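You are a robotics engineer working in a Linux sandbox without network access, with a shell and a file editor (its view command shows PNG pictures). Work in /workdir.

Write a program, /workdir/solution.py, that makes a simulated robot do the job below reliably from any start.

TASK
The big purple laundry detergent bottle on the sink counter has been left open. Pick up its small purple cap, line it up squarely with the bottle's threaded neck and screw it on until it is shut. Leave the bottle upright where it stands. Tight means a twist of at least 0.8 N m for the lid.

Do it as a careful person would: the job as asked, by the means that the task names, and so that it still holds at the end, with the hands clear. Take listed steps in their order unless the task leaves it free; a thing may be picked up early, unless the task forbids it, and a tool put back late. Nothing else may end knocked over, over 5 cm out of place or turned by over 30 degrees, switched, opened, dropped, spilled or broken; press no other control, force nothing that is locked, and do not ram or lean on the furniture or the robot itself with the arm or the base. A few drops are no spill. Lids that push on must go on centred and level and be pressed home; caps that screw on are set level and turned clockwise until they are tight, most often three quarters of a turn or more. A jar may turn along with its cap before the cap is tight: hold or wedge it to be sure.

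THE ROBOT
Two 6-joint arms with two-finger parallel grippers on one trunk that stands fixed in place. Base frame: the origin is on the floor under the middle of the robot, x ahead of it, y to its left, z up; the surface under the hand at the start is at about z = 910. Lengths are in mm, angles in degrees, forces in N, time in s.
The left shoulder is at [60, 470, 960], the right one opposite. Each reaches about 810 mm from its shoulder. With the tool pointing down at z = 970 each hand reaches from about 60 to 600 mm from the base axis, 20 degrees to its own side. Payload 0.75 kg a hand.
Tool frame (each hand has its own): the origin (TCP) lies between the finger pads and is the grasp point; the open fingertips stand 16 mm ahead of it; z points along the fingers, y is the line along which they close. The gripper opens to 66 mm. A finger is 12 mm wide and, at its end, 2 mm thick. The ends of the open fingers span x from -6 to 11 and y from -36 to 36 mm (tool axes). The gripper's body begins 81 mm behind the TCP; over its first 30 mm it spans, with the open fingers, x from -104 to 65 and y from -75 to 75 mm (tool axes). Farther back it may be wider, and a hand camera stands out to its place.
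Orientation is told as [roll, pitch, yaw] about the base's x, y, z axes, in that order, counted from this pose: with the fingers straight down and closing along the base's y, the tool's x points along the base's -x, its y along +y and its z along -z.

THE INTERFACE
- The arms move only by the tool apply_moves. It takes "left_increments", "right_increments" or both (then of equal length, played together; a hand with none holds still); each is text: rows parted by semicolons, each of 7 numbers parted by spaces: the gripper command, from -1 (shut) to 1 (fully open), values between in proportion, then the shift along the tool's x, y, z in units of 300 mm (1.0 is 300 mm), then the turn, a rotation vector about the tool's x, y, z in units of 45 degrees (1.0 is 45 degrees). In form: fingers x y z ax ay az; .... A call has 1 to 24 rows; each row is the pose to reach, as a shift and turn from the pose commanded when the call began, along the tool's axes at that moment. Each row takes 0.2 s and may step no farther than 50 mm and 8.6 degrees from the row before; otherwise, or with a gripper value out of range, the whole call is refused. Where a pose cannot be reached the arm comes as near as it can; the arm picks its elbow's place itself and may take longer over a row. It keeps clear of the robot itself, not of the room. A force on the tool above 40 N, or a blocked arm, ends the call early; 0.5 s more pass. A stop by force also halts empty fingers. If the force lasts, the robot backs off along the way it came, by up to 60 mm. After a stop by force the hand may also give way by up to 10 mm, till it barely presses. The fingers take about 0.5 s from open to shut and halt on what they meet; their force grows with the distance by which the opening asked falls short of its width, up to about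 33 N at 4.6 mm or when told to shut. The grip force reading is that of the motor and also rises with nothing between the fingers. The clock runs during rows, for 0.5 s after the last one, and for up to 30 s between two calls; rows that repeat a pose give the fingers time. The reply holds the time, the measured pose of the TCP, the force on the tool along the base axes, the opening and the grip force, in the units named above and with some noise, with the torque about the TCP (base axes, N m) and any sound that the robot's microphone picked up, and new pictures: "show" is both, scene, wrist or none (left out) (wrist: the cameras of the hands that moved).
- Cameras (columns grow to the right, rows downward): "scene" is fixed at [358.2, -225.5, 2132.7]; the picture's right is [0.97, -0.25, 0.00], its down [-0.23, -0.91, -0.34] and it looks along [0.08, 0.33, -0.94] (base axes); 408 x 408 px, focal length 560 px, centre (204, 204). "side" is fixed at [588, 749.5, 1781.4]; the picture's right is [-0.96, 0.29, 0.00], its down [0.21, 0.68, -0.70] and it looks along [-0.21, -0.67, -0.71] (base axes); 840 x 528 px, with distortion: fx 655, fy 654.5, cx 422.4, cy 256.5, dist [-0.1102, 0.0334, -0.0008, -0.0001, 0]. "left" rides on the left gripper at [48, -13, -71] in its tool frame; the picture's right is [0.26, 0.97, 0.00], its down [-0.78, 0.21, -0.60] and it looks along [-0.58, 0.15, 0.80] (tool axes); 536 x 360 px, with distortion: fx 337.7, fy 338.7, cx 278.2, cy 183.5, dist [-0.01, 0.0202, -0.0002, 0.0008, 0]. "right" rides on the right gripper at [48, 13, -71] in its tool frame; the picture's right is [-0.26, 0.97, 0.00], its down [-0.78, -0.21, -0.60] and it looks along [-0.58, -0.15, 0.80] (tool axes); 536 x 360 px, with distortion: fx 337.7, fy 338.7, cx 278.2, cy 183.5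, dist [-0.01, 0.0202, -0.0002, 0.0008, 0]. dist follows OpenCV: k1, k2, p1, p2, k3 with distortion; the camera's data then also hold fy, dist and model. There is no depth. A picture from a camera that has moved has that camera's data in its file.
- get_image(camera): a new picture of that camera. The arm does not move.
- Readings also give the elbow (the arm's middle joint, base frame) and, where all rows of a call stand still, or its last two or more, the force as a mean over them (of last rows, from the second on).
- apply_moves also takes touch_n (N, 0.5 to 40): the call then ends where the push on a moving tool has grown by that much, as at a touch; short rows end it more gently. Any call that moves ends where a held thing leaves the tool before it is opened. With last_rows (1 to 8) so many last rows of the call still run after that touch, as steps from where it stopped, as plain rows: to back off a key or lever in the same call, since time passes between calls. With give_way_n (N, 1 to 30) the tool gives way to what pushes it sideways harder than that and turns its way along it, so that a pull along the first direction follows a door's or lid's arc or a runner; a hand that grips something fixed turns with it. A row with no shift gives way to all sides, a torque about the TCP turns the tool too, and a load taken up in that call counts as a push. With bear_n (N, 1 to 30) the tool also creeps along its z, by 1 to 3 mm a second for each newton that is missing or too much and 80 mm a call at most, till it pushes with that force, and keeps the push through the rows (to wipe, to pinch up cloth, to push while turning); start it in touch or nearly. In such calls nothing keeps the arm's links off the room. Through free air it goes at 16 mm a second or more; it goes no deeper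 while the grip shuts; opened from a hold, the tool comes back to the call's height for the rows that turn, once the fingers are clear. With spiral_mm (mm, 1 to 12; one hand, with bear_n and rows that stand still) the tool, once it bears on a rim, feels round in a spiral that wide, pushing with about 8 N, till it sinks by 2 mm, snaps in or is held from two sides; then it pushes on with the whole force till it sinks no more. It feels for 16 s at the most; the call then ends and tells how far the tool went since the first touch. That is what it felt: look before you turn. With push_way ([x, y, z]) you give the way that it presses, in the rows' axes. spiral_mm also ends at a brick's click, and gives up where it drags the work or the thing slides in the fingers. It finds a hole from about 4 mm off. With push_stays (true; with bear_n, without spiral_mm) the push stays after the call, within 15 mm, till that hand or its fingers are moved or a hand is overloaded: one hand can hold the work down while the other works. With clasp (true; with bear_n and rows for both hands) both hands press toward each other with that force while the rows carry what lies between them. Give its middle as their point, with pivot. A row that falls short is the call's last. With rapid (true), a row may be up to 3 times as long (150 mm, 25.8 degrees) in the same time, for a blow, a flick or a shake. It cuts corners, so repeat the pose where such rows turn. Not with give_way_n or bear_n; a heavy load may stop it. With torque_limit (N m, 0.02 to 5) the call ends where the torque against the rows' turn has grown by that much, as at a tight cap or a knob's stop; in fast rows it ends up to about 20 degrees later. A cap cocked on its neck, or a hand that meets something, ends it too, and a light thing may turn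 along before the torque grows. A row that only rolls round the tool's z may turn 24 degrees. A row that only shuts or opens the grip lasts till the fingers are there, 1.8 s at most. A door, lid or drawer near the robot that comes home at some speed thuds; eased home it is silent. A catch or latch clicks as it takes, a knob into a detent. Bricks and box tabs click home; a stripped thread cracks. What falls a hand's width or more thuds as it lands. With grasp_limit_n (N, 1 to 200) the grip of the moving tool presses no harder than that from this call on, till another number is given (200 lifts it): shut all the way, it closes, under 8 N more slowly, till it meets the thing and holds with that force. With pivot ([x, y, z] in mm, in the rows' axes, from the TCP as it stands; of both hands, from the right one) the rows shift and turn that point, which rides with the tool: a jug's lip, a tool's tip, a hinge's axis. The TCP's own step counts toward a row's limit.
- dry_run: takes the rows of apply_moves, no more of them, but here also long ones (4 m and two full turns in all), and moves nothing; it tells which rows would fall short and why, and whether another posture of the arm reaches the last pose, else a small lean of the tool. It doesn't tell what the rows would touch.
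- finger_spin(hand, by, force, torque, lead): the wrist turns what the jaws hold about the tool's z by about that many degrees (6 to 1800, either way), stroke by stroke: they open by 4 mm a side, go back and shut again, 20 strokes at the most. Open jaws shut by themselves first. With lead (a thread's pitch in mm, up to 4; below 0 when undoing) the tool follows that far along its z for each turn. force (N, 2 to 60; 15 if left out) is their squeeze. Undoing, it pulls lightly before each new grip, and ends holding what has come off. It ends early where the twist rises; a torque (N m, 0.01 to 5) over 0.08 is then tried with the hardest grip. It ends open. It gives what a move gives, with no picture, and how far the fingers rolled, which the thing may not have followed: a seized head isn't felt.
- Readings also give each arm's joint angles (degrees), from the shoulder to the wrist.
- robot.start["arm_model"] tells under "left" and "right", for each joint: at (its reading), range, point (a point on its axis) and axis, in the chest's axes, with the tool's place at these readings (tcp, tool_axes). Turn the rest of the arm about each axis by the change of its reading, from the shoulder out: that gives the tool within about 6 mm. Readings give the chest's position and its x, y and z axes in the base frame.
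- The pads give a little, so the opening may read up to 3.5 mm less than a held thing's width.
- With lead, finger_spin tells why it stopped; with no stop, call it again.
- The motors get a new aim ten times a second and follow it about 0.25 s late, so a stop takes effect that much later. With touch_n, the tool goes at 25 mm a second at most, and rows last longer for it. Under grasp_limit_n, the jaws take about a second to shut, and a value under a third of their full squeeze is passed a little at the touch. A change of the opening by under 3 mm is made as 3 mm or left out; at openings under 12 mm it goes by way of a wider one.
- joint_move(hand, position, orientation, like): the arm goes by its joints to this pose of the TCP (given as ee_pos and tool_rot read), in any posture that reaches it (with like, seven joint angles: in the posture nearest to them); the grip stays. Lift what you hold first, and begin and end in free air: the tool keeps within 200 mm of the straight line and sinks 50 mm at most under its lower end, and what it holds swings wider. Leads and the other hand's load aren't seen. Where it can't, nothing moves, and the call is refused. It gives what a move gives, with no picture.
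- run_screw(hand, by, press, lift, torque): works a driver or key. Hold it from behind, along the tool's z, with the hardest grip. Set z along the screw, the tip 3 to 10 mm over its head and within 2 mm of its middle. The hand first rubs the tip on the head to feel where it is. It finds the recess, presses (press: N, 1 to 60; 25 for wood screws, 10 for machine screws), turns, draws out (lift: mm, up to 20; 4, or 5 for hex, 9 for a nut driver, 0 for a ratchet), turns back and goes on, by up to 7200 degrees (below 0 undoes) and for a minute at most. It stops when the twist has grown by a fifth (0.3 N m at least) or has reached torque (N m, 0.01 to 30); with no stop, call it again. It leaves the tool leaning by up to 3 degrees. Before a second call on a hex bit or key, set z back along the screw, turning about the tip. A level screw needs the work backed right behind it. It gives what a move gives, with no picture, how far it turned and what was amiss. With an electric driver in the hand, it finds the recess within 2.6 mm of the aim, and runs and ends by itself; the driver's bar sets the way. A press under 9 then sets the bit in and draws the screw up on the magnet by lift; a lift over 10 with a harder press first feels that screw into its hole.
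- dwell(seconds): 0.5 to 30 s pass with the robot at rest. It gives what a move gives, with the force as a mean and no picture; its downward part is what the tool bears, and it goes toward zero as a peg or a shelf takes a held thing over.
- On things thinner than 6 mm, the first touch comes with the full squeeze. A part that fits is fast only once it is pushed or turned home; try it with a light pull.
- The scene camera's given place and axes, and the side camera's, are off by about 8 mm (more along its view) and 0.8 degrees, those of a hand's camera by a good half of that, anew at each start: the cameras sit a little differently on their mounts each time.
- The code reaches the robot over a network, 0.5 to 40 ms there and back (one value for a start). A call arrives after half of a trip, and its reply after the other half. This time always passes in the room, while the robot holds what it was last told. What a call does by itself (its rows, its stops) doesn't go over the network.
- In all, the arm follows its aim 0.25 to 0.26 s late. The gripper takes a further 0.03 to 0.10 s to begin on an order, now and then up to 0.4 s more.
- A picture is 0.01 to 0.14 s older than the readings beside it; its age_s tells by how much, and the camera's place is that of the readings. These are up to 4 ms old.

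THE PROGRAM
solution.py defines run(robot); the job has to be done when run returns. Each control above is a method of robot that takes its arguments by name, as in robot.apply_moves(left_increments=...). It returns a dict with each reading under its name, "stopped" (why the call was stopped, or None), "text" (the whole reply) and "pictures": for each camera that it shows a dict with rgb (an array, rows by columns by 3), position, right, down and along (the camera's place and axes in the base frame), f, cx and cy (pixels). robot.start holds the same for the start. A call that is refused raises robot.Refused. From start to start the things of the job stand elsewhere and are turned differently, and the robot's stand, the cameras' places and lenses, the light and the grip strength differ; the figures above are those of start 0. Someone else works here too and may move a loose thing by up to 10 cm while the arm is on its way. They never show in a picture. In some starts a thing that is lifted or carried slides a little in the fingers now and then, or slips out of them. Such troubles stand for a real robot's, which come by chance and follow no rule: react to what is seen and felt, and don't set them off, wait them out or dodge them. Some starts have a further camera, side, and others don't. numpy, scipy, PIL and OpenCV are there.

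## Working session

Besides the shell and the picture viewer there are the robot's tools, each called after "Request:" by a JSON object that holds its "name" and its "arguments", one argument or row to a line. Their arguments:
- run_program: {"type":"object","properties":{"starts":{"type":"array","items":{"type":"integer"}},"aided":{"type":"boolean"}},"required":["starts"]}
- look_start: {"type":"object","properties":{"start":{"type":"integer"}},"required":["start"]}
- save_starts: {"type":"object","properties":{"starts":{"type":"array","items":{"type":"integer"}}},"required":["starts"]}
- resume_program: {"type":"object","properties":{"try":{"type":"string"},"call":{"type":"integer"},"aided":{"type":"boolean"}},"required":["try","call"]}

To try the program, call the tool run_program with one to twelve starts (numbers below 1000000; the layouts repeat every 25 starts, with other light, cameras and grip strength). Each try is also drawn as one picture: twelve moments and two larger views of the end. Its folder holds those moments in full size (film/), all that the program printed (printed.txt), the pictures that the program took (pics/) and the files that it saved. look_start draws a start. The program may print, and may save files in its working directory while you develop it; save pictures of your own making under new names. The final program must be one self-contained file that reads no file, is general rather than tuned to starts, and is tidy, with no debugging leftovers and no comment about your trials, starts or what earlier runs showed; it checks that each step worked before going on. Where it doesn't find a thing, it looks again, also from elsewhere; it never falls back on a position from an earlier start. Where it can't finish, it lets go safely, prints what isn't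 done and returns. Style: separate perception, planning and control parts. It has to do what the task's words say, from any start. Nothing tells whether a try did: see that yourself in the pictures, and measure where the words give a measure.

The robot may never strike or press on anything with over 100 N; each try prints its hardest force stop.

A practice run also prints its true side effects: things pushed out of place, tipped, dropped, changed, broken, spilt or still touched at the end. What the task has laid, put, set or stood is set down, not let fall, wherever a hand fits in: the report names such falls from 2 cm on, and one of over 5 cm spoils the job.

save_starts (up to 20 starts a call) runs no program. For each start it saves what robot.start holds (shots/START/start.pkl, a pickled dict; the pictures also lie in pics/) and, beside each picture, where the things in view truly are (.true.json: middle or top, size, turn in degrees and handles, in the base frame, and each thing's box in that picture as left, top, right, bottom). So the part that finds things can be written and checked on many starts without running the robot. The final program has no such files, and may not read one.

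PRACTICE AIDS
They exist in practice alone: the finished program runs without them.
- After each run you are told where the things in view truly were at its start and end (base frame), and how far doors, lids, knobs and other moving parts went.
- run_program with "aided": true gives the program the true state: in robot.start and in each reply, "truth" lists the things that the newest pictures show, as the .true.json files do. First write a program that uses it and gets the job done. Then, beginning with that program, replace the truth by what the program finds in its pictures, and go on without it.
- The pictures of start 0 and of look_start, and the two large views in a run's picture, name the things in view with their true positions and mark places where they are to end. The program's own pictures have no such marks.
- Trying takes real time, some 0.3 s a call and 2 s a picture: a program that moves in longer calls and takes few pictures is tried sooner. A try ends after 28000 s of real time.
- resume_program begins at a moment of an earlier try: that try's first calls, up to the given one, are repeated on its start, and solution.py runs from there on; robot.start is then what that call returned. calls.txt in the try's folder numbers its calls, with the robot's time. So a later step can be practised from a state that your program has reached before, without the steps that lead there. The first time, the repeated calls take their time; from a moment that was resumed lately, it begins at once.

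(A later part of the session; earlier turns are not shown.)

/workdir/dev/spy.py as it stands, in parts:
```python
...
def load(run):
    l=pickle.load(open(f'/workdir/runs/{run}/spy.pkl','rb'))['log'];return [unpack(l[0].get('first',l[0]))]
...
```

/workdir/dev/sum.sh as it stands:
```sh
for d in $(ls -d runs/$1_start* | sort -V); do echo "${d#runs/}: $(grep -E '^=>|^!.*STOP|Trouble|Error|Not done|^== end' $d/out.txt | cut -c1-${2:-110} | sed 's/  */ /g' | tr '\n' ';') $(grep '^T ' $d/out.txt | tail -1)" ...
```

Request:
{"name": "run_program", "arguments": {
  "starts": [2,4,9,10,11,13,17,18,20,21],
  "aided": true
}}

```text
start 2: the program ran to its end; ended at 411 s after 262 calls; force stops 0; side effects: none; picture: runs/028_start2/film.png
truly, at the start (base frame, mm): laundry detergent middle [416.0, 144.0, 1051.0], turned -33.0 degrees; dinner plate middle [460.0, -300.0, 920.0], turned 90.0 degrees; dish cloth middle [480.0, -690.0, 911.0], its own corners [[659.0, -817.0, 911.0], [610.0, -521.0, 911.0], [309.0, -565.0, 911.0], [361.0, -864.0, 911.0]], 100% lying open; tap spout middle [739.0, 495.0, 1182.0], turned to 0.0 degrees (shut 0.0, open 60.0)
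truly, at the end (base frame, mm): laundry detergent middle [415.0, 143.0, 1051.0], turned -34.0 degrees; lid middle [415.0, 143.0, 1177.0], turned -166.0 degrees; dinner plate middle [460.0, -300.0, 920.0], turned 90.0 degrees; tap spout middle [739.0, 495.0, 1182.0], turned to 0.0 degrees (shut 0.0, open 60.0); cereal bowl middle [720.0, -400.0, 941.0], turned 90.0 degrees; dish cloth middle [480.0, -690.0, 911.0], its own corners [[659.0, -817.0, 911.0], [610.0, -521.0, 911.0], [309.0, -565.0, 911.0], [361.0, -864.0, 911.0]], 100% lying open
truly, parts that move: tap spout turns from 0 (shut) to 60 (open) degrees: 0 at the start, 0 to 0 on the way, 0 at the end; dishwasher program dial turns from 0 (shut) to 240 (open) degrees: 0 at the start, 0 to 0 on the way, 0 at the end

start 4: the program ran to its end; ended at 460 s after 286 calls; force stops 0; side effects: none; picture: runs/028_start4/film.png
truly, at the start (base frame, mm): laundry detergent middle [667.0, 181.0, 1051.0], turned 128.0 degrees; dish cloth middle [530.0, -590.0, 911.0], its own corners [[709.0, -717.0, 911.0], [660.0, -421.0, 911.0], [359.0, -465.0, 911.0], [411.0, -764.0, 911.0]], 100% lying open; dinner plate middle [510.0, -200.0, 920.0], turned 90.0 degrees; kitchen roll middle [650.0, -710.0, 1026.0], turned 90.0 degrees
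truly, at the end (base frame, mm): laundry detergent middle [667.0, 181.0, 1051.0], turned 128.0 degrees; lid middle [667.0, 181.0, 1177.0], turned -129.0 degrees; dinner plate middle [510.0, -200.0, 920.0], turned 90.0 degrees; dish cloth middle [530.0, -590.0, 911.0], its own corners [[709.0, -717.0, 911.0], [660.0, -421.0, 911.0], [359.0, -465.0, 911.0], [411.0, -764.0, 911.0]], 100% lying open; tap spout middle [789.0, 595.0, 1182.0], turned to 0.0 degrees (shut 0.0, open 60.0); kitchen roll middle [650.0, -710.0, 1026.0], turned 90.0 degrees; sponge middle [450.0, 70.0, 926.0]
truly, parts that move: tap spout turns from 0 (shut) to 60 (open) degrees: 0 at the start, 0 to 0 on the way, 0 at the end; dishwasher program dial turns from 0 (shut) to 240 (open) degrees: 0 at the start, 0 to 0 on the way, 0 at the end; dishwasher power button slides from 0 (shut) to 2 (open) mm: -0 at the start, -0 to -0 on the way, -0 at the end; candles drawer slides from 0 (shut) to 95 (open) mm: 0 at the start, 0 to 0 on the way, 0 at the end; ginger drawer slides from 0 (shut) to 95 (open) mm: 0 at the start, 0 to 0 on the way, 0 at the end

start 9: the program ran to its end; ended at 427 s after 272 calls; force stops 0; side effects: none; picture: runs/028_start9/film.png
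truly, at the start (base frame, mm): laundry detergent middle [586.0, 117.0, 1051.0], turned -5.0 degrees; dish cloth middle [480.0, -640.0, 911.0], its own corners [[659.0, -767.0, 911.0], [610.0, -471.0, 911.0], [309.0, -515.0, 911.0], [361.0, -814.0, 911.0]], 100% lying open; dinner plate middle [460.0, -250.0, 920.0], turned 90.0 degrees; kitchen roll middle [600.0, -760.0, 1026.0], turned 90.0 degrees; tap spout middle [739.0, 545.0, 1182.0], turned to 0.0 degrees (shut 0.0, open 60.0)
truly, at the end (base frame, mm): laundry detergent middle [585.0, 113.0, 1051.0], turned -6.0 degrees; lid middle [585.0, 113.0, 1177.0], turned -140.0 degrees; dinner plate middle [460.0, -250.0, 920.0], turned 90.0 degrees; tap spout middle [739.0, 545.0, 1182.0], turned to 0.0 degrees (shut 0.0, open 60.0); dish cloth middle [480.0, -640.0, 911.0], its own corners [[659.0, -767.0, 911.0], [610.0, -471.0, 911.0], [309.0, -515.0, 911.0], [361.0, -814.0, 911.0]], 100% lying open; cereal bowl middle [720.0, -350.0, 941.0], turned 90.0 degrees
truly, parts that move: tap spout turns from 0 (shut) to 60 (open) degrees: 0 at the start, 0 to 0 on the way, 0 at the end; dishwasher program dial turns from 0 (shut) to 240 (open) degrees: 0 at the start, 0 to 0 on the way, 0 at the end; candles drawer slides from 0 (shut) to 95 (open) mm: 0 at the start, 0 to 0 on the way, 0 at the end

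start 10: the program ran to its end; ended at 455 s after 283 calls; force stops 0; side effects: none; picture: runs/028_start10/film.png
truly, at the start (base frame, mm): laundry detergent middle [620.0, 150.0, 1051.0], turned -118.0 degrees; dish cloth middle [480.0, -640.0, 911.0], its own corners [[659.0, -767.0, 911.0], [610.0, -471.0, 911.0], [309.0, -515.0, 911.0], [361.0, -814.0, 911.0]], 100% lying open; dinner plate middle [460.0, -250.0, 920.0], turned 90.0 degrees; kitchen roll middle [600.0, -760.0, 1026.0], turned 90.0 degrees; tap spout middle [739.0, 545.0, 1182.0], turned to 0.0 degrees (shut 0.0, open 60.0)
truly, at the end (base frame, mm): laundry detergent middle [584.0, 176.0, 1051.0], turned -120.0 degrees; lid middle [584.0, 176.0, 1177.0], turned -138.0 degrees; dinner plate middle [460.0, -250.0, 920.0], turned 90.0 degrees; tap spout middle [739.0, 545.0, 1182.0], turned to 0.0 degrees (shut 0.0, open 60.0); dish cloth middle [480.0, -640.0, 911.0], its own corners [[659.0, -767.0, 911.0], [610.0, -471.0, 911.0], [309.0, -515.0, 911.0], [361.0, -814.0, 911.0]], 100% lying open; cereal bowl middle [720.0, -350.0, 941.0], turned 90.0 degrees
truly, parts that move: tap spout turns from 0 (shut) to 60 (open) degrees: 0 at the start, 0 to 0 on the way, 0 at the end; dishwasher program dial turns from 0 (shut) to 240 (open) degrees: 0 at the start, 0 to 0 on the way, 0 at the end; dishwasher power button slides from 0 (shut) to 2 (open) mm: -0 at the start, -0 to -0 on the way, -0 at the end; candles drawer slides from 0 (shut) to 95 (open) mm: 0 at the start, 0 to 0 on the way, 0 at the end; ginger drawer slides from 0 (shut) to 95 (open) mm: 0 at the start, 0 to 0 on the way, 0 at the end; tap lever turns from 0 (shut) to 40 (open) degrees: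 0 at the start, 0 to 0 on the way, 0 at the end

start 11: the program ran to its end; ended at 416 s after 289 calls; force stops 0; side effects: none; picture: runs/028_start11/film.png
truly, at the start (base frame, mm): laundry detergent middle [469.0, 0.0, 1051.0], turned -56.0 degrees; dinner plate middle [460.0, -450.0, 920.0], turned 90.0 degrees; lid middle [520.0, -250.0, 930.0], turned 90.0 degrees; sponge middle [400.0, -180.0, 926.0]; dishwasher program dial middle [280.0, -310.0, 777.0], turned to 0.0 degrees (shut 0.0, open 240.0)
truly, at the end (base frame, mm): laundry detergent middle [465.0, -2.0, 1051.0], turned -57.0 degrees; dinner plate middle [460.0, -450.0, 920.0], turned 90.0 degrees; tap spout middle [739.0, 345.0, 1182.0], turned to 0.0 degrees (shut 0.0, open 60.0); sponge middle [400.0, -180.0, 926.0]; lid middle [465.0, -2.0, 1177.0], turned -132.0 degrees; mug middle [708.0, -266.0, 958.0], turned 130.0 degrees
truly, parts that move: dishwasher program dial turns from 0 (shut) to 240 (open) degrees: 0 at the start, 0 to 0 on the way, 0 at the end; tap spout turns from 0 (shut) to 60 (open) degrees: 0 at the start, 0 to 0 on the way, 0 at the end

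start 13: the program ran to its end; ended at 464 s after 311 calls; force stops 0; side effects: none; picture: runs/028_start13/film.png
truly, at the start (base frame, mm): laundry detergent middle [568.0, 209.0, 1051.0], turned -37.0 degrees; dish cloth middle [480.0, -640.0, 911.0], its own corners [[659.0, -767.0, 911.0], [610.0, -471.0, 911.0], [309.0, -515.0, 911.0], [361.0, -814.0, 911.0]], 100% lying open; dinner plate middle [460.0, -250.0, 920.0], turned 90.0 degrees; kitchen roll middle [600.0, -760.0, 1026.0], turned 90.0 degrees; tap spout middle [739.0, 545.0, 1182.0], turned to 0.0 degrees (shut 0.0, open 60.0)
truly, at the end (base frame, mm): laundry detergent middle [565.0, 206.0, 1051.0], turned -42.0 degrees; lid middle [565.0, 206.0, 1177.0], turned -140.0 degrees; dinner plate middle [460.0, -250.0, 920.0], turned 90.0 degrees; tap spout middle [739.0, 545.0, 1182.0], turned to 0.0 degrees (shut 0.0, open 60.0); dish cloth middle [480.0, -640.0, 911.0], its own corners [[659.0, -767.0, 911.0], [610.0, -471.0, 911.0], [309.0, -515.0, 911.0], [361.0, -814.0, 911.0]], 100% lying open; cereal bowl middle [720.0, -350.0, 941.0], turned 90.0 degrees
truly, parts that move: tap spout turns from 0 (shut) to 60 (open) degrees: 0 at the start, 0 to 0 on the way, 0 at the end; candles drawer slides from 0 (shut) to 95 (open) mm: 0 at the start, 0 to 0 on the way, 0 at the end; bouillon drawer slides from 0 (shut) to 95 (open) mm: 0 at the start, 0 to 0 on the way, 0 at the end; tap lever turns from 0 (shut) to 40 (open) degrees: 0 at the start, 0 to 0 on the way, 0 at the end

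start 17: the program ran to its end; ended at 548 s after 365 calls; force stops 5, the hardest at 40 N; side effects: none; picture: runs/028_start17/film.png
truly, at the start (base frame, mm): laundry detergent middle [637.0, 208.0, 1051.0], turned 2.0 degrees; dish cloth middle [480.0, -640.0, 911.0], its own corners [[659.0, -767.0, 911.0], [610.0, -471.0, 911.0], [309.0, -515.0, 911.0], [361.0, -814.0, 911.0]], 100% lying open; dinner plate middle [460.0, -250.0, 920.0], turned 90.0 degrees; kitchen roll middle [600.0, -760.0, 1026.0], turned 90.0 degrees; tap spout middle [739.0, 545.0, 1182.0], turned to 0.0 degrees (shut 0.0, open 60.0)
truly, at the end (base frame, mm): laundry detergent middle [634.0, 200.0, 1051.0], turned 1.0 degrees; lid middle [634.0, 200.0, 1177.0], turned -132.0 degrees; dinner plate middle [460.0, -250.0, 920.0], turned 90.0 degrees; tap spout middle [739.0, 545.0, 1182.0], turned to 0.0 degrees (shut 0.0, open 60.0); dish cloth middle [480.0, -640.0, 911.0], its own corners [[659.0, -767.0, 911.0], [610.0, -471.0, 911.0], [309.0, -515.0, 911.0], [361.0, -814.0, 911.0]], 100% lying open; cereal bowl middle [720.0, -350.0, 941.0], turned 90.0 degrees
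truly, parts that move: tap spout turns from 0 (shut) to 60 (open) degrees: 0 at the start, 0 to 0 on the way, 0 at the end; candles drawer slides from 0 (shut) to 95 (open) mm: 0 at the start, 0 to 0 on the way, 0 at the end; tap lever turns from 0 (shut) to 40 (open) degrees: 0 at the start, 0 to 0 on the way, 0 at the end; bouillon drawer slides from 0 (shut) to 95 (open) mm: 0 at the start, 0 to 0 on the way, 0 at the end; ginger drawer slides from 0 (shut) to 95 (open) mm: 0 at the start, 0 to 0 on the way, 0 at the end

start 18: the program ran to its end; ended at 456 s after 281 calls; force stops 0; side effects: none; picture: runs/028_start18/film.png
truly, at the start (base frame, mm): laundry detergent middle [535.0, 273.0, 1051.0], turned -169.0 degrees; dish cloth middle [480.0, -590.0, 911.0], its own corners [[659.0, -717.0, 911.0], [610.0, -421.0, 911.0], [309.0, -465.0, 911.0], [361.0, -764.0, 911.0]], 100% lying open; dinner plate middle [460.0, -200.0, 920.0], turned 90.0 degrees; kitchen roll middle [600.0, -710.0, 1026.0], turned 90.0 degrees
truly, at the end (base frame, mm): laundry detergent middle [534.0, 267.0, 1051.0], turned -169.0 degrees; lid middle [534.0, 267.0, 1177.0], turned -129.0 degrees; dish cloth middle [480.0, -590.0, 911.0], its own corners [[659.0, -717.0, 911.0], [610.0, -421.0, 911.0], [309.0, -465.0, 911.0], [361.0, -764.0, 911.0]], 100% lying open; dinner plate middle [460.0, -200.0, 920.0], turned 90.0 degrees; kitchen roll middle [600.0, -710.0, 1026.0], turned 90.0 degrees; sponge middle [400.0, 70.0, 926.0]; cereal bowl middle [720.0, -300.0, 941.0], turned 90.0 degrees
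truly, parts that move: tap spout turns from 0 (shut) to 60 (open) degrees: 0 at the start, 0 to 0 on the way, 0 at the end; candles drawer slides from 0 (shut) to 95 (open) mm: -0 at the start, -0 to -0 on the way, -0 at the end; tap lever turns from 0 (shut) to 40 (open) degrees: 0 at the start, 0 to 0 on the way, 0 at the end

start 20: the program ran to its end; ended at 463 s after 285 calls; force stops 0; side effects: none; picture: runs/028_start20/film.png
truly, at the start (base frame, mm): laundry detergent middle [430.0, 152.0, 1052.0], turned 111.0 degrees; dinner plate middle [460.0, -300.0, 920.0], turned 90.0 degrees; dish cloth middle [480.0, -690.0, 911.0], its own corners [[659.0, -817.0, 911.0], [610.0, -521.0, 911.0], [309.0, -565.0, 911.0], [361.0, -864.0, 911.0]], 100% lying open; tap spout middle [739.0, 495.0, 1182.0], turned to 0.0 degrees (shut 0.0, open 60.0)
truly, at the end (base frame, mm): laundry detergent middle [428.0, 145.0, 1051.0], turned 111.0 degrees; lid middle [428.0, 145.0, 1177.0], turned -138.0 degrees; dinner plate middle [460.0, -300.0, 920.0], turned 90.0 degrees; tap spout middle [739.0, 495.0, 1182.0], turned to 0.0 degrees (shut 0.0, open 60.0); cereal bowl middle [720.0, -400.0, 941.0], turned 90.0 degrees; dish cloth middle [480.0, -690.0, 911.0], its own corners [[659.0, -817.0, 911.0], [610.0, -521.0, 911.0], [309.0, -565.0, 911.0], [361.0, -864.0, 911.0]], 100% lying open
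truly, parts that move: tap spout turns from 0 (shut) to 60 (open) degrees: 0 at the start, 0 to 0 on the way, 0 at the end; dishwasher program dial turns from 0 (shut) to 240 (open) degrees: 0 at the start, 0 to 0 on the way, 0 at the end; dishwasher power button slides from 0 (shut) to 2 (open) mm: -0 at the start, -0 to -0 on the way, -0 at the end

start 21: the program ran to its end; ended at 425 s after 268 calls; force stops 0; side effects: none; picture: runs/028_start21/film.png
truly, at the start (base frame, mm): laundry detergent middle [589.0, 217.0, 1051.0], turned 25.0 degrees; dish cloth middle [530.0, -590.0, 911.0], its own corners [[709.0, -717.0, 911.0], [660.0, -421.0, 911.0], [359.0, -465.0, 911.0], [411.0, -764.0, 911.0]], 100% lying open; dinner plate middle [510.0, -200.0, 920.0], turned 90.0 degrees; kitchen roll middle [650.0, -710.0, 1026.0], turned 90.0 degrees
truly, at the end (base frame, mm): laundry detergent middle [587.0, 212.0, 1051.0], turned 22.0 degrees; lid middle [587.0, 212.0, 1177.0], turned -131.0 degrees; dinner plate middle [510.0, -200.0, 920.0], turned 90.0 degrees; tap spout middle [789.0, 595.0, 1182.0], turned to 0.0 degrees (shut 0.0, open 60.0)
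truly, parts that move: tap spout turns from 0 (shut) to 60 (open) degrees: 0 at the start, 0 to 0 on the way, 0 at the end
```

```bash
cd /workdir; cp -r dev/src dev/src_v2; bash dev/sum.sh 028 150; python3 dev/hover.py 028 | cut -c1-150; cat runs/028_start10/printed.txt | head
```

```text
028_start2: => sunk 33.9 held [-29.5 -0.2 -1.3] [-56.3 -0.4 -10.5];=> 66 slip_on 1.0;=> 210 hard_stroke [0.0, 0.47, 0.56, 0.78, 0.83, 1.02, 1.37];== end 262 real 710s; T 257 lau [415, 143, 1051] y-34 t0 lid [415, 143, 1177] y-166 t0 rel -132
028_start4: => sunk 33.2 held [-26.7 0.6 -0.6] [-56.1 1. -11.5];=> 68 slip_on 1.0;=> 232 hard_stroke [0.0, 0.29, 0.61, 0.84, 0.94, 0.93, 1.42];== end 286 real 764s; T 281 lau [667, 181, 1051] y128 t0 lid [667, 181, 1177] y-129 t0 rel 103
028_start9: => sunk 33.8 held [-28.3 -0.1 0.6] [-56.5 -0.6 -9.7];=> 76 slip_on 1.0;=> 214 hard_stroke [0.0, 0.5, 0.52, 0.62, 0.87, 0.99, 1.1, 1.32];== end 272 real 716s; T 267 lau [585, 113, 1051] y-6 t0 lid [585, 113, 1177] y-140 t0 rel -134
028_start10: => sunk 33.5 held [-13.4 0.2 0.4] [-52.2 0.2 -23.7];=> 71 slip_on 1.0;=> 245 hard_stroke [0.0, 0.5, 0.68, 0.72, 0.79, 1.1, 1.29];== end 283 real 756s; T 278 lau [584, 176, 1051] y-120 t0 lid [584, 176, 1177] y-138 t0 rel -18
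028_start11: => sunk 34.3 held [-20.7 0.4 1.8] [-55.6 0. -14. ];=> 70 slip_on 1.0;=> 146 hard_stroke [0.0, 0.07, 0.09, 0.02, -0.03, 0.1, 0.05, 0.11, 0.11, 0.08, 0.16, 0.16, 0.14];=> 171 hard_stroke [0.0, 0.05, 0.01, 0.0, 0.05, 0.15, 0.06, 0.09, 0.09, 0.06, 0.13, 0.13, -0.02];=> 195 hard_stroke [0.0, 0.11, 0.03, -0.04, -0.05, -0.03, 0.15, 0.06, 0.04, 0.09, 0.15, 0.06, 0.15];=> 220 hard_stroke [0.0, 0.1, 0.06, 0.1, 0.08, 0.13, 0.12, 0.11, 0.03, 0.06, 0.16, 0.17, 0.06];=> 249 hard_stroke [0.0, 0.1, 0.12, 0.08, -0.01, 0.22, 0.4, 0.59, 0.77, 0.88, 1.1, 1.4];== end 289 real 766s; T 284 lau [465, -2, 1051] y-57 t0 lid [465, -2, 1177] y-132 t0 rel -75
028_start13: => sunk 32.3 held [-25.6 0.5 -0.8] [-55.8 0.5 -12.9];=> 74 slip_on 1.0;=> 236 hard_stroke [0.0, 0.08, 0.1, 0.06, -0.07, 0.07, 0.07, 0.0, 0.12, 0.33, 0.41, 0.65, 0.9];=> 257 hard_stroke [0.0, 0.72, 0.92, 1.07, 1.13, 1.29];== end 311 real 765s; T 306 lau [565, 206, 1051] y-42 t0 lid [565, 206, 1177] y-140 t0 rel -98
028_start17: => sunk 34.0 held [-24.4 0.5 -1.4] [-55.5 1.5 -14.1];=> 72 slip_on 1.0;! 173 STOP stopped in row 1 (right hand): the force on the tool passed its limit at 40 N (the readings are from after the stop); the commanded pose is;! 209 STOP stopped in row 3 (right hand): the force on the tool passed its limit at 40 N (the readings are from after the stop); the commanded pose is;! 211 STOP stopped in row 3 (right hand): the force on the tool passed its limit at 40 N (the readings are from after the stop); the commanded pose is;=> 222 hard_stroke [0.0, 0.32, 0.54, 0.73, 0.82, 1.06, 1.08, 0.51, 0.56, 0.96, 1.08, 1.15, 1.09];! 243 STOP stopped in row 2 (right hand): the force on the tool passed its limit at 40 N (the readings are from after the stop); the commanded pose is;=> 247 hard_stroke [0.0, 0.68, 0.94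, 1.05, 1.27];! 248 STOP stopped in row 2 (right hand): the force on the tool passed its limit at 40 N (the readings are from after the stop); the commanded pose is;== end 365 real 912s; T 360 lau [634, 200, 1051] y1 t0 lid [634, 200, 1177] y-132 t0 rel -133
028_start18: => sunk 33.9 held [-27.9 0.8 -0.3] [-56.3 0.8 -10.9];=> 66 slip_on 1.0;=> 242 hard_stroke [0.0, 0.49, 0.57, 0.72, 0.92, 1.22];== end 281 real 735s; T 276 lau [534, 267, 1051] y-169 t0 lid [534, 267, 1177] y-129 t0 rel 40
028_start20: => sunk -0.0 held [-29. 0.5 -1.7] [-55.5 0.2 -14.3];=> 69 slip_on 0.0;Trouble: the cap did not go over the neck.;=> sunk 33.5 held [-28.9 0.4 -0.3] [-56.2 0.2 -10.9];=> 86 slip_on 1.0;=> 230 hard_stroke [0.0, 0.32, 0.63, 0.72, 0.95, 1.21];== end 285 real 754s; T 280 lau [428, 145, 1051] y111 t0 lid [428, 145, 1177] y-138 t0 rel 111
028_start21: => sunk 34.0 held [-27.2 0.6 -0.6] [-56.2 0.8 -11. ];=> 71 slip_on 1.0;=> 199 hard_stroke [0.0, 0.47, 0.57, 0.68, 0.85, 1.16];== end 268 real 687s; T 263 lau [587, 212, 1051] y22 t0 lid [587, 212, 1177] y-131 t0 rel -153
start2 1 true mouth [ 5.1  0.1 13.4] own [ 5.4 -0.4 14. ] neck err [-3.8 -5.4  3.2] [-5.1 -5.3  3.4] cap err [-4.9 -6.1  2.9] [-4.7 -5.3  3.7] [-4.8 -
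start4 1 true mouth [ 4.5  0.2 15.2] own [ 4.9  0.2 16.1] neck err [-2.6  0.6  2.8] [-3.5  0.4  3.1] cap err [-3.8  0.2  3.1] [-3.6  0.6  3.3] [-3.1  
start9 1 true mouth [ 4.5  0.  15.4] own [ 5.8 -0.4 15.3] neck err [ 2.  -5.7  1.7] [ 0.8 -5.9  1.7] cap err [ 0.8 -6.   1.9] [ 0.9 -6.1  1.6] [ 2.  -
start10 1 true mouth [ 5.6 -1.1  6. ] own [ 5.4 -1.1  6.9] neck err [6.6 3.8 5.3] [5.7 3.  5.3] cap err [4.9 4.  4.6] [4.7 2.9 4.8] [5.6 3.1 6.1] tip 
start11 1 true mouth [ 4.4 -0.8 15.4] own [ 5.3 -0.5 15.5] neck err [ 0.5 -0.   1.2] [ 0.1 -0.1  1.3] cap err [-0.1  0.3  0.6] [0.5 0.  1.1] [1.  0.2 
start13 1 true mouth [ 6.2 -0.4 14.4] own [ 5.9  0.4 15.2] neck err [10.2 16.2  2. ] [ 9.4 15.6  2.3] cap err [ 8.8 15.5  2.7] [ 9.5 15.8  2.3] [ 9.  
start17 1 true mouth [ 3.7 -1.2 12.3] own [ 4.3 -0.9 12.1] neck err [ 0.4 -1.1 -0.6] [ 0.3 -0.2 -0.4] cap err [ 0.4 -1.1 -0.4] [ 0.4 -0.3 -0.4] [ 0.9 
start18 1 true mouth [ 5.3  0.7 13.4] own [ 5.   0.9 14.7] neck err [0.6 3.8 2.6] [5.  4.9 2.9] cap err [4.2 5.4 2.5] [5.1 4.7 2.8] [4.8 5.1 4.2] tip 
start20 0 true mouth [ 5.2  1.3 15.4] own [ 4.5 -0.5 15.3] neck err [ -0.6 -13.1   5.7] [ -1.6 -14.    5.9] cap err [ -2.  -12.1   5.1] [ -2.8 -13.5  
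start20 1 true mouth [ 5.  -0.  12.4] own [ 4.7 -0.1 12.6] neck err [ -1.4 -14.4   5.4] [ -2.3 -15.2   5.7] cap err [ -2.5 -12.3   4.3] [ -3.1 -13.5  
start21 1 true mouth [ 4.9 -0.1 14.4] own [ 4.9 -0.2 14.8] neck err [-3.  -7.4  0.1] [-4.7 -7.6 -0.5] cap err [-4.9 -6.9  0.7] [-5.4 -7.5 -0.3] [-4.7 
```

```bash
cd /workdir; grep -E '^(T |==|v shift)' runs/028_start10/out.txt | sed 's/  */ /g' | awk '/^T/{k=$4 $5; if(k==p && $NF==q) next; p=k; q=$NF} {print}' | cut -c1-100 | head -70
```

```text
== 0 survey
T 1 lau [620, 150, 1051] y-118 t0 
== 1 prepare
== 15 withdraw
== 15 survey
== 17 pick_cap
T 19 lau [620, 150, 1051] y-118 t0 lid [520, -50, 930] y90 t0 rel -152
== 34 pass_cap
T 38 lau [620, 150, 1051] y-118 t0 lid [386, -86, 1202] y94 t5 rel -148
T 56 lau [620, 150, 1051] y-118 t0 lid [361, 288, 1258] y123 t13 rel -119
== 56 seat_cap
== 59 find_neck
T 61 lau [620, 150, 1051] y-118 t0 lid [489, 171, 1209] y120 t9 rel -122
T 63 lau [620, 150, 1051] y-118 t0 lid [557, 172, 1207] y123 t11 rel -119
v shift [-36. 27. 0.] clutter 2779
== 63 slip_on [ 626.4 149.8 1198.3]
T 66 lau [620, 150, 1051] y-118 t0 lid [625, 146, 1219] y125 t3 rel -117
== 75 present_handle
== 75 stroke -60
T 89 lau [581, 173, 1051] y-175 t0 lid [581, 173, 1179] y63 t0 rel -122
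== 90 stroke -310.6
T 105 lau [582, 176, 1051] y176 t0 lid [582, 176, 1179] y-8 t0 rel 176
== 106 stroke -300.6
T 119 lau [582, 176, 1051] y173 t0 lid [582, 176, 1178] y-78 t0 rel 109
== 120 stroke -296.6
T 133 lau [582, 176, 1051] y169 t0 lid [582, 176, 1177] y-149 t0 rel 42
== 134 stroke -294.7
T 147 lau [584, 178, 1051] y142 t0 lid [584, 178, 1177] y141 t0 rel -1
== 148 stroke -266.7
T 161 lau [582, 178, 1051] y73 t0 lid [582, 178, 1177] y70 t0 rel -3
== 162 stroke -198.6
T 175 lau [583, 178, 1051] y3 t0 lid [583, 178, 1177] y1 t0 rel -2
== 176 stroke -124.4
T 189 lau [583, 177, 1051] y-67 t0 lid [583, 177, 1177] y-70 t0 rel -3
== 190 stroke -58.6
T 203 lau [585, 178, 1051] y-125 t0 lid [585, 178, 1177] y-128 t0 rel -3
== 204 hold_handle
== 210 tighten
== 223 hard_stroke -13.7 4.0
T 225 lau [586, 178, 1051] y-123 t0 lid [586, 178, 1177] y-126 t0 rel -3
== 245 leave_handle
== 250 put_back
T 252 lau [587, 175, 1051] y-131 t0 lid [587, 175, 1177] y-149 t0 rel -18
== 253 stroke 12.6
T 265 lau [584, 176, 1051] y-119 t0 lid [584, 176, 1177] y-137 t0 rel -18
== 266 stroke -1.4
== 279 withdraw
== end 283 real 756s
```

```bash
cd /workdir; sed 's/  */ /g' runs/028_start17/out.txt | awk '/^== .* hold_handle/{f=1} f' | grep -vE '^(l |g )' | head -26 | cut -c1-170; echo ...; grep -E '^#(19[89]|20[0-9]|21[0-9]|22[0-5]) ' runs/028_start17/out.txt | sed 's/  */ /g' | cut -c1-170
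```

```text
== 164 hold_handle
#165 t267 r n11 p[494.3, 54.2, 1069.2] ypr[50.3 0.3 -2.7] F[-12 -13 1] T[-0.2, 0.29, -0.04] g66.0/0 q[ 50 31 82 0 -23 -3] 
#166 t268 r n1 p[494.5, 54.2, 1069.5] ypr[50.3 0.3 -2.7] F[-11 -13 2] T[-0.18, 0.3, -0.02] g66.0/0 q[ 50 31 82 0 -23 -3] show=wrist
v 166 bottle [607.2 179.1 907. ] yaw -121 match 0.97 err[-3.8 5.1 -3. ] 5
#167 t269 r n1 p[494.7, 54.4, 1069.6] ypr[50.4 0.2 -2.9] F[-10 -10 0] T[-0.21, 0.27, -0.06] g54.0/0 q[ 50 31 82 0 -23 -3] 
#168 t271 r n6 p[536.0, 109.3, 1071.2] ypr[50.7 0.3 -2.7] F[-19 -23 -3] T[0.33, -0.15, -0.03] g54.0/0 q[ 51 45 55 0 -10 -2] 
#169 t272 r n3 p[536.8, 108.6, 1070.5] ypr[50.3 0.5 -3.1] F[ 9 11 -6] T[0.21, -0.28, -0.01] g54.0/0 q[ 51 45 55 1 -10 -4] 
#170 t273 r n3 p[536.8, 106.8, 1072.7] ypr[50.5 0.4 -3. ] F[20 26 -1] T[-0.24, 0.3, -0.01] g54.0/0 q[ 50 45 56 0 -10 -3] 
#171 t275 r n8 p[563.2, 128.2, 1073.4] ypr[50. 0.4 -3.1] F[-24 -30 -4] T[0.14, -0.26, -0.01] g54.0/0 q[50 56 35 -1 0 -2] 
#172 t276 r n3 p[561.6, 131.1, 1074.2] ypr[50.2 0.3 -2.9] F[-20 -25 -3] T[0.05, -0.23, 0.02] g54.0/0 q[50 57 34 -1 0 -2] 
#173 t278 r n1 p[560.9, 132.4, 1073.9] ypr[50.3 0.3 -3.1] F[-13 -19 0] T[0.24, -0.24, 0.08] g22.2/34 q[50 57 33 -2 0 -1] 
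! 173 STOP stopped in row 1 (right hand): the force on the tool passed its limit at 40 N (the readings are from after the stop); the commanded pose is now the measured on
#174 t278 r n1 p[560.9, 132.4, 1074.0] ypr[50.2 0.4 -3.1] F[-11 -16 1] T[0.25, -0.29, 0.0] g22.2/32 q[50 57 33 -2 1 -2] 
== 174 tighten
#175 t281 l n10 p[557.7, 175.1, 1178.1] ypr[-13.4 24.4 -0.5] F[-13 12 -7] T[-0.21, -0.14, -0.21] g65.7/0 q[ 38 10 78 -40 36 45] 
#176 t282 l n3 p[561.1, 179.3, 1179.0] ypr[-16.9 24.2 -0.7] F[ 15 -13 7] T[0.22, 0.22, 0.23] g65.7/0 q[ 36 9 79 -33 32 38] 
#177 t283 l n4 p[559.0, 183.7, 1179.8] ypr[-21.2 24.2 -0.1] F[ 13 -10 5] T[0.2, 0.2, 0.17] g65.7/0 q[ 34 7 81 -24 29 26] 
#178 t284 l n4 p[559.7, 189.5, 1181.5] ypr[-25.1 24.2 0. ] F[ 13 -10 4] T[-0.01, -0.1, -0.03] g65.7/0 q[ 31 6 81 -12 27 13] 
#179 t286 l n4 p[562.0, 192.8, 1183.2] ypr[-28.8 24.2 0.2] F[ 0 -2 -8] T[-0.07, -0.23, 0.01] g65.7/0 q[29 6 81 0 27 0] 
#180 t287 l n4 p[565.3, 197.2, 1180.7] ypr[-32.6 24.3 0.4] F[-8 3 -3] T[0.03, -0.14, 0.02] g65.7/0 q[ 26 6 81 12 27 -14] 
#181 t288 l n4 p[565.6, 200.3, 1178.6] ypr[-36.8 25.3 0.2] F[-16 5 -10] T[-0.03, -0.25, 0.14] g65.7/0 q[ 24 7 80 23 30 -26] 
#182 t290 l n4 p[568.7, 204.3, 1180.7] ypr[-40.5 25. 0.3] F[-17 5 -10] T[-0.17, -0.2, 0.2] g65.7/0 q[ 22 8 79 32 33 -36] 
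#183 t291 l n4 p[571.3, 206.5, 1179.5] ypr[-44.6 25.4 0.3] F[-18 5 -10] T[0.01, -0.25, 0.18] g65.7/0 q[ 20 9 77 38 38 -43] 
#184 t292 l n4 p[573.0, 209.7, 1179.2] ypr[-48. 25.7 0.2] F[-19 4 -10] T[0.0, -0.2, 0.21] g65.7/0 q[ 18 10 75 43 42 -49] 
#185 t294 l n4 p[578.0, 211.5, 1179.8] ypr[-52.4 26.2 0.3] F[-9 2 -1] T[0.21, 0.19, -0.22] g65.7/0 q[ 16 13 71 46 48 -53] 
#186 t295 l n4 p[580.4, 214.8, 1177.3] ypr[-55.8 26.5 0.1] F[-20 3 -9] T[0.04, -0.16, 0.23] g65.7/0 q[ 14 15 69 49 52 -57] 
...
#198 t312 l n4 p[608.7, 163.0, 1186.9] ypr[-17.5 17.2 -1. ] F[ 18 -17 5] T[0.09, 0.23, 0.53] g55.2/33 q[ 34 17 70 -38 26 41] 
#199 t313 r n3 p[558.9, 134.4, 1074.1] ypr[50.4 0.7 -3.2] F[-13 -18 -7] T[0.22, -0.47, 0.0] g21.6/30 q[50 57 32 -2 1 -1] 
#200 t314 l n4 p[608.8, 163.3, 1186.5] ypr[-21.6 17.5 -1. ] F[ 20 -18 6] T[0.21, 0.38, 0.66] g55.2/33 q[ 32 16 71 -26 23 29] 
#201 t316 r n3 p[558.8, 134.1, 1074.0] ypr[50.4 0.6 -3.2] F[15 25 0] T[-0.58, 0.39, -0.02] g21.6/31 q[50 57 33 -1 1 -2] 
#202 t317 l n4 p[608.9, 163.3, 1185.8] ypr[-25.3 17.5 -1. ] F[ 19 -16 6] T[0.14, 0.33, 0.78] g55.2/32 q[ 31 16 72 -14 21 16] 
#203 t318 r n3 p[558.1, 134.5, 1074.1] ypr[50.5 0.6 -3.2] F[-9 -7 -7] T[0.21, -0.45, 0.06] g21.6/30 q[50 57 33 -2 1 -2] 
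#204 t319 l n4 p[609.2, 164.0, 1185.0] ypr[-29.1 17.7 -0.9] F[ 17 -12 3] T[0.01, -0.03, 0.82] g54.9/32 q[29 16 72 1 20 0] 
#205 t320 r n3 p[557.7, 134.6, 1074.1] ypr[50.5 0.7 -3.3] F[ 5 14 -1] T[-0.6, 0.4, 0.08] g21.6/30 q[50 57 33 -1 1 -2] 
#206 t322 l n4 p[609.7, 164.2, 1184.2] ypr[-33. 18. -0.9] F[-14 2 -2] T[-0.05, -0.22, 1.12] g54.6/32 q[ 27 16 71 15 22 -15] 
#207 t323 r n3 p[557.3, 135.0, 1074.3] ypr[50.5 0.8 -3.3] F[-17 -13 -8] T[0.19, -0.44, 0.14] g21.3/30 q[51 57 33 -2 1 -2] 
#208 t324 l n4 p[609.8, 164.8, 1183.3] ypr[-36.5 18.3 -0.9] F[-13 0 0] T[-0.08, -0.32, 1.2] g54.6/31 q[ 26 16 71 27 24 -27] 
#209 t325 r n3 p[557.4, 134.9, 1074.9] ypr[50.5 1.1 -3.9] F[-7 -9 0] T[0.2, -0.39, -0.14] g21.3/30 q[51 57 32 -1 2 -3] 
#210 t327 l n4 p[608.1, 165.8, 1182.2] ypr[-40.2 18.5 -1. ] F[-19 4 -4] T[0.07, -0.35, 0.68] g54.6/31 q[ 24 17 70 36 27 -38] 
#211 t328 r n3 p[552.3, 139.4, 1074.5] ypr[51.3 1.5 -3.9] F[-10 -12 0] T[0.46, -0.3, -0.14] g21.3/29 q[51 57 32 2 3 -6] 
#212 t329 l n4 p[606.1, 166.0, 1181.0] ypr[-43.9 18.6 -1. ] F[-19 4 -4] T[0.24, -0.2, 0.76] g54.6/32 q[ 23 17 70 44 30 -46] 
#213 t331 l n4 p[605.7, 164.2, 1179.6] ypr[-48. 19.2 -1. ] F[-21 3 -5] T[0.23, -0.28, 1.02] g54.6/31 q[ 21 19 68 48 35 -51] 
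#214 t332 l n4 p[604.3, 162.3, 1178.8] ypr[-52.1 19.2 -1. ] F[-22 2 -5] T[0.17, -0.34, 1.15] g54.6/31 q[ 20 20 66 52 40 -56] 
#215 t333 l n4 p[603.0, 160.5, 1177.8] ypr[-56.1 19.3 -1.2] F[-20 0 -4] T[0.34, -0.31, 1.24] g54.6/31 q[ 19 22 63 55 44 -59] 
#216 t335 l n4 p[602.6, 157.5, 1177.4] ypr[-60.3 19.6 -1.4] F[-23 -1 -5] T[0.27, -0.24, 1.35] g54.3/30 q[ 18 24 59 57 49 -61] 
#217 t336 l n2 p[604.1, 156.0, 1177.3] ypr[-59.6 18.8 -1.3] F[27 -7 8] T[0.53, 0.18, -0.34] g54.3/31 q[ 18 24 60 58 48 -62] 
#218 t336 r n2 p[536.9, 151.8, 1073.4] ypr[52.6 1.7 -3.4] F[ 4 4 -2] T[0.05, 0.0, 0.02] g20.7/27 q[52 57 32 0 3 -4] 
#219 t337 l n2 p[604.5, 155.8, 1177.5] ypr[-58.9 18.1 -1.1] F[24 -4 9] T[0.39, 0.23, -0.75] g54.3/30 q[ 19 23 61 59 46 -62] 
#220 t339 l n1 p[604.4, 155.9, 1177.5] ypr[-58.9 18.1 -1.1] F[-5 2 -3] T[-0.03, -0.03, 0.11] g66.0/0 q[ 19 23 61 59 46 -62] 
#221 t341 l n6 p[584.3, 179.1, 1185.1] ypr[-59.2 17.2 -1.5] F[22 -7 6] T[-0.17, -0.11, 0.23] g66.0/0 q[ 16 17 70 63 47 -67] 
#222 t342 l n5 p[573.0, 205.1, 1172.4] ypr[-59.4 26.2 -1.6] F[ -2 -1 -11] T[-0.12, -0.15, 0.24] g66.0/0 q[ 14 16 69 52 54 -59] 
#223 t346 l n14 p[546.1, 170.7, 1201.8] ypr[-12.2 22.4 -2.3] F[-13 14 -10] T[-0.17, -0.16, -0.27] g66.0/0 q[ 40 8 76 -42 38 49] 
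#224 t346 l n1 p[546.1, 170.6, 1202.0] ypr[-12.2 22.4 -2.3] F[-12 12 -8] T[-0.18, -0.11, -0.2] g66.0/0 q[ 40 8 76 -42 38 49] show=wrist
#225 t348 l n5 p[575.1, 162.1, 1195.5] ypr[-13.4 19.7 -1.5] F[-14 12 -8] T[-0.08, 0.07, -0.04] g66.0/0 q[ 38 13 73 -44 34 49] 
```

```bash
cd /workdir; sed 's/  */ /g' runs/028_start10/out.txt | awk '/^== 266/{f=1} f' | grep -vE '^(l |g )' | cut -c1-150 | head -28
```

```text
== 266 stroke -1.4
#267 t426 l n4 p[542.9, 205.1, 1175.0] ypr[-27.9 24.7 0.2] F[12 -7 4] T[0.13, 0.04, 0.0] g65.9/0 q[29 2 88 -3 25 3] 
#268 t427 l n1 p[542.8, 205.2, 1175.0] ypr[-27.9 24.7 0.2] F[12 -9 3] T[0.1, 0.04, 0.06] g65.9/0 q[29 2 88 -3 25 3] show=wrist
v 268 left seated [ 591.4 177.2 1198.5] moved[-5.9 2.6 -1.8] tilt[0. 0.] seen 0.98 err[7.4 1.2 1.5]
#269 t429 l n5 p[564.6, 192.9, 1173.2] ypr[-27.8 22. 0.1] F[-13 9 -6] T[0.12, 0.47, 0.04] g65.9/0 q[29 6 85 -4 21 4] 
#270 t430 l n6 p[591.5, 178.8, 1172.2] ypr[-28.1 18.4 0.4] F[-15 7 -5] T[0.29, 0.39, 0.07] g65.9/0 q[29 11 80 -4 17 3] 
#271 t432 l n1 p[591.5, 178.0, 1172.5] ypr[-27.9 18.3 0.3] F[-10 6 0] T[-0.2, -0.01, -0.1] g54.2/33 q[29 11 80 -5 17 5] 
#272 t436 l n17 p[626.5, 153.0, 1174.1] ypr[-29.5 18.2 0.5] F[-20 12 -2] T[0.17, -0.05, 0.01] g54.2/33 q[29 20 67 1 21 -1] 
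#273 t437 l n2 p[627.2, 153.7, 1173.8] ypr[-29.4 18.2 0.3] F[ 6 -3 1] T[-0.19, -0.24, -0.12] g54.2/32 q[29 20 67 1 21 -1] 
#274 t438 l n1 p[627.3, 154.6, 1173.6] ypr[-29.3 18.4 0.3] F[-4 4 -3] T[-0.32, -0.34, -0.05] g65.9/0 q[29 20 67 0 22 -1] 
#275 t440 l n7 p[603.1, 168.0, 1175.1] ypr[-29.4 17.9 0.6] F[ 15 -10 2] T[-0.05, -0.31, 0.03] g65.9/0 q[29 14 76 1 18 -2] 
#276 t442 l n5 p[579.3, 180.6, 1174.6] ypr[-29.6 24.4 -0.5] F[14 -9 1] T[-0.1, -0.38, 0.02] g65.9/0 q[29 10 77 2 27 -2] 
#277 t443 r n3 p[402.6, -25.5, 1120.3] ypr[48.9 45.7 3.8] F[11 14 4] T[-0.07, 0.18, -0.04] g65.9/0 q[52 12 73 0 50 5] 
#278 t444 r n1 p[402.6, -25.7, 1120.4] ypr[48.9 45.7 3.8] F[11 15 5] T[0.0, 0.17, 0.0] g65.9/0 q[52 12 73 0 50 5] show=wrist
T 278 lau [584, 176, 1051] y-120 t0 lid [584, 176, 1177] y-138 t0 rel -18
v 278 bottle [586.5 160.4 916. ] yaw -118 match 0.89 err[ 2.5 -15.6 6. ] 2
v 278 bottle [586.5 160.4 916. ] yaw -118 match 0.89 err[ 2.5 -15.6 6. ] 2
== 279 withdraw
#280 t446 l n6 p[537.7, 207.9, 1220.8] ypr[-29.1 24.3 0.2] F[15 -7 5] T[-0.29, -0.3, -0.02] g65.9/0 q[29 1 80 1 33 -1] 
#281 t449 l n13 p[398.6, 398.5, 1222.3] ypr[-12.3 36.5 0.1] F[ 9 -4 8] T[0.02, -0.41, 0.1] g65.9/0 q[ 12 -30 102 1 54 -1] 
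#282 t451 r n8 p[369.3, -61.1, 1222.0] ypr[49.4 45.6 3.5] F[ 0 0 -8] T[0.26, -0.29, -0.06] g65.9/0 q[53 7 60 0 68 5] 
#283 t455 r n18 p[401.1, -393.0, 1219.7] ypr[10.2 36.8 3.2] F[6 3 5] T[-0.15, -0.05, -0.03] g65.9/0 q[ 13 -30 102 0 54 4] 
== end 283 real 756s
```

```bash
cd /workdir; ls runs/028_start10/film runs/028_start10 | head -40; tail -22 runs/028_start10/calls.txt | cut -c1-200; python3 - <<'E'
import pickle
d=pickle.load(open('/workdir/runs/028_start10/spy.pkl','rb'))
for i in (271,272,273,274,275): print(i,d['log'][i]['text'][-300:].replace('\n',' | '))
E
```

```text
runs/028_start10:
calls.txt
film
film.png
out.txt
pics
printed.txt
solution.py
spy.pkl

runs/028_start10/film:
00_0s.png
01_18s.png
02_54s.png
03_78s.png
04_116s.png
05_139s.png
06_185s.png
07_215s.png
08_291s.png
09_340s.png
10_425s.png
11_455s.png
262 421.3 s apply_moves
263 422.8 s apply_moves
264 423.9 s apply_moves
265 424.7 s apply_moves
266 424.7 s get_image
267 426.3 s apply_moves
268 427.0 s apply_moves
269 428.6 s apply_moves
270 430.3 s apply_moves
271 432.2 s apply_moves
272 436.1 s apply_moves
273 437.0 s apply_moves
274 438.4 s apply_moves
275 440.4 s apply_moves
276 441.9 s apply_moves
277 443.0 s apply_moves
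278 443.7 s apply_moves
279 443.8 s get_image
280 445.7 s apply_moves
281 448.8 s apply_moves
282 450.9 s apply_moves
283 455.1 s apply_moves
271 _finger_gap: 65.9 | right_grip_force: 0.1 | right_joint angles: [52.2, 12.8, 0.0, 72.2, -0.1, 50.7, 5.1] | right_elbow: [136.0, -371.1, 1239.0] | left joints allow a turn about the tool's z of: [180.0, -170.0] | chest position: [-0.0, 0.1, 959.9] | chest axes: [[1.0, 0.0, 0.0], [0.0, 1.0, 0.0], [0.0, 0.0, 1.0]]
272 _gap: 65.9 | right_grip_force: 0.0 | right_joint angles: [52.2, 12.7, 0.0, 72.2, -0.1, 50.7, 5.1] | right_elbow: [136.1, -372.0, 1239.0] | left joints allow a turn about the tool's z of: [170.0, -170.0] | chest position: [-0.0, 0.2, 959.9] | chest axes: [[1.0, 0.0, 0.0], [0.0, 1.0, -0.0001], [0.0, 0.0001, 1.0]]
273 _gap: 65.9 | right_grip_force: 0.0 | right_joint angles: [52.2, 12.7, 0.0, 72.2, -0.2, 50.7, 5.1] | right_elbow: [136.0, -372.0, 1240.0] | left joints allow a turn about the tool's z of: [170.0, -170.0] | chest position: [-0.0, 0.2, 959.9] | chest axes: [[1.0, 0.0, 0.0], [0.0, 1.0, -0.0001], [0.0, 0.0001, 1.0]]
274 _gap: 65.9 | right_grip_force: 0.0 | right_joint angles: [52.2, 12.7, 0.0, 72.2, -0.2, 50.7, 5.2] | right_elbow: [136.0, -372.0, 1240.0] | left joints allow a turn about the tool's z of: [170.0, -170.0] | chest position: [-0.1, 0.1, 959.9] | chest axes: [[1.0, 0.0, 0.0001], [0.0, 1.0, 0.0], [-0.0001, 0.0, 1.0]]
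275 _finger_gap: 65.9 | right_grip_force: 0.0 | right_joint angles: [52.2, 12.7, 0.0, 72.2, -0.2, 50.7, 5.2] | right_elbow: [136.0, -372.0, 1240.0] | left joints allow a turn about the tool's z of: [170.0, -180.0] | chest position: [-0.0, 0.1, 959.9] | chest axes: [[1.0, 0.0, 0.0], [0.0, 1.0, 0.0], [0.0, 0.0, 1.0]]
```

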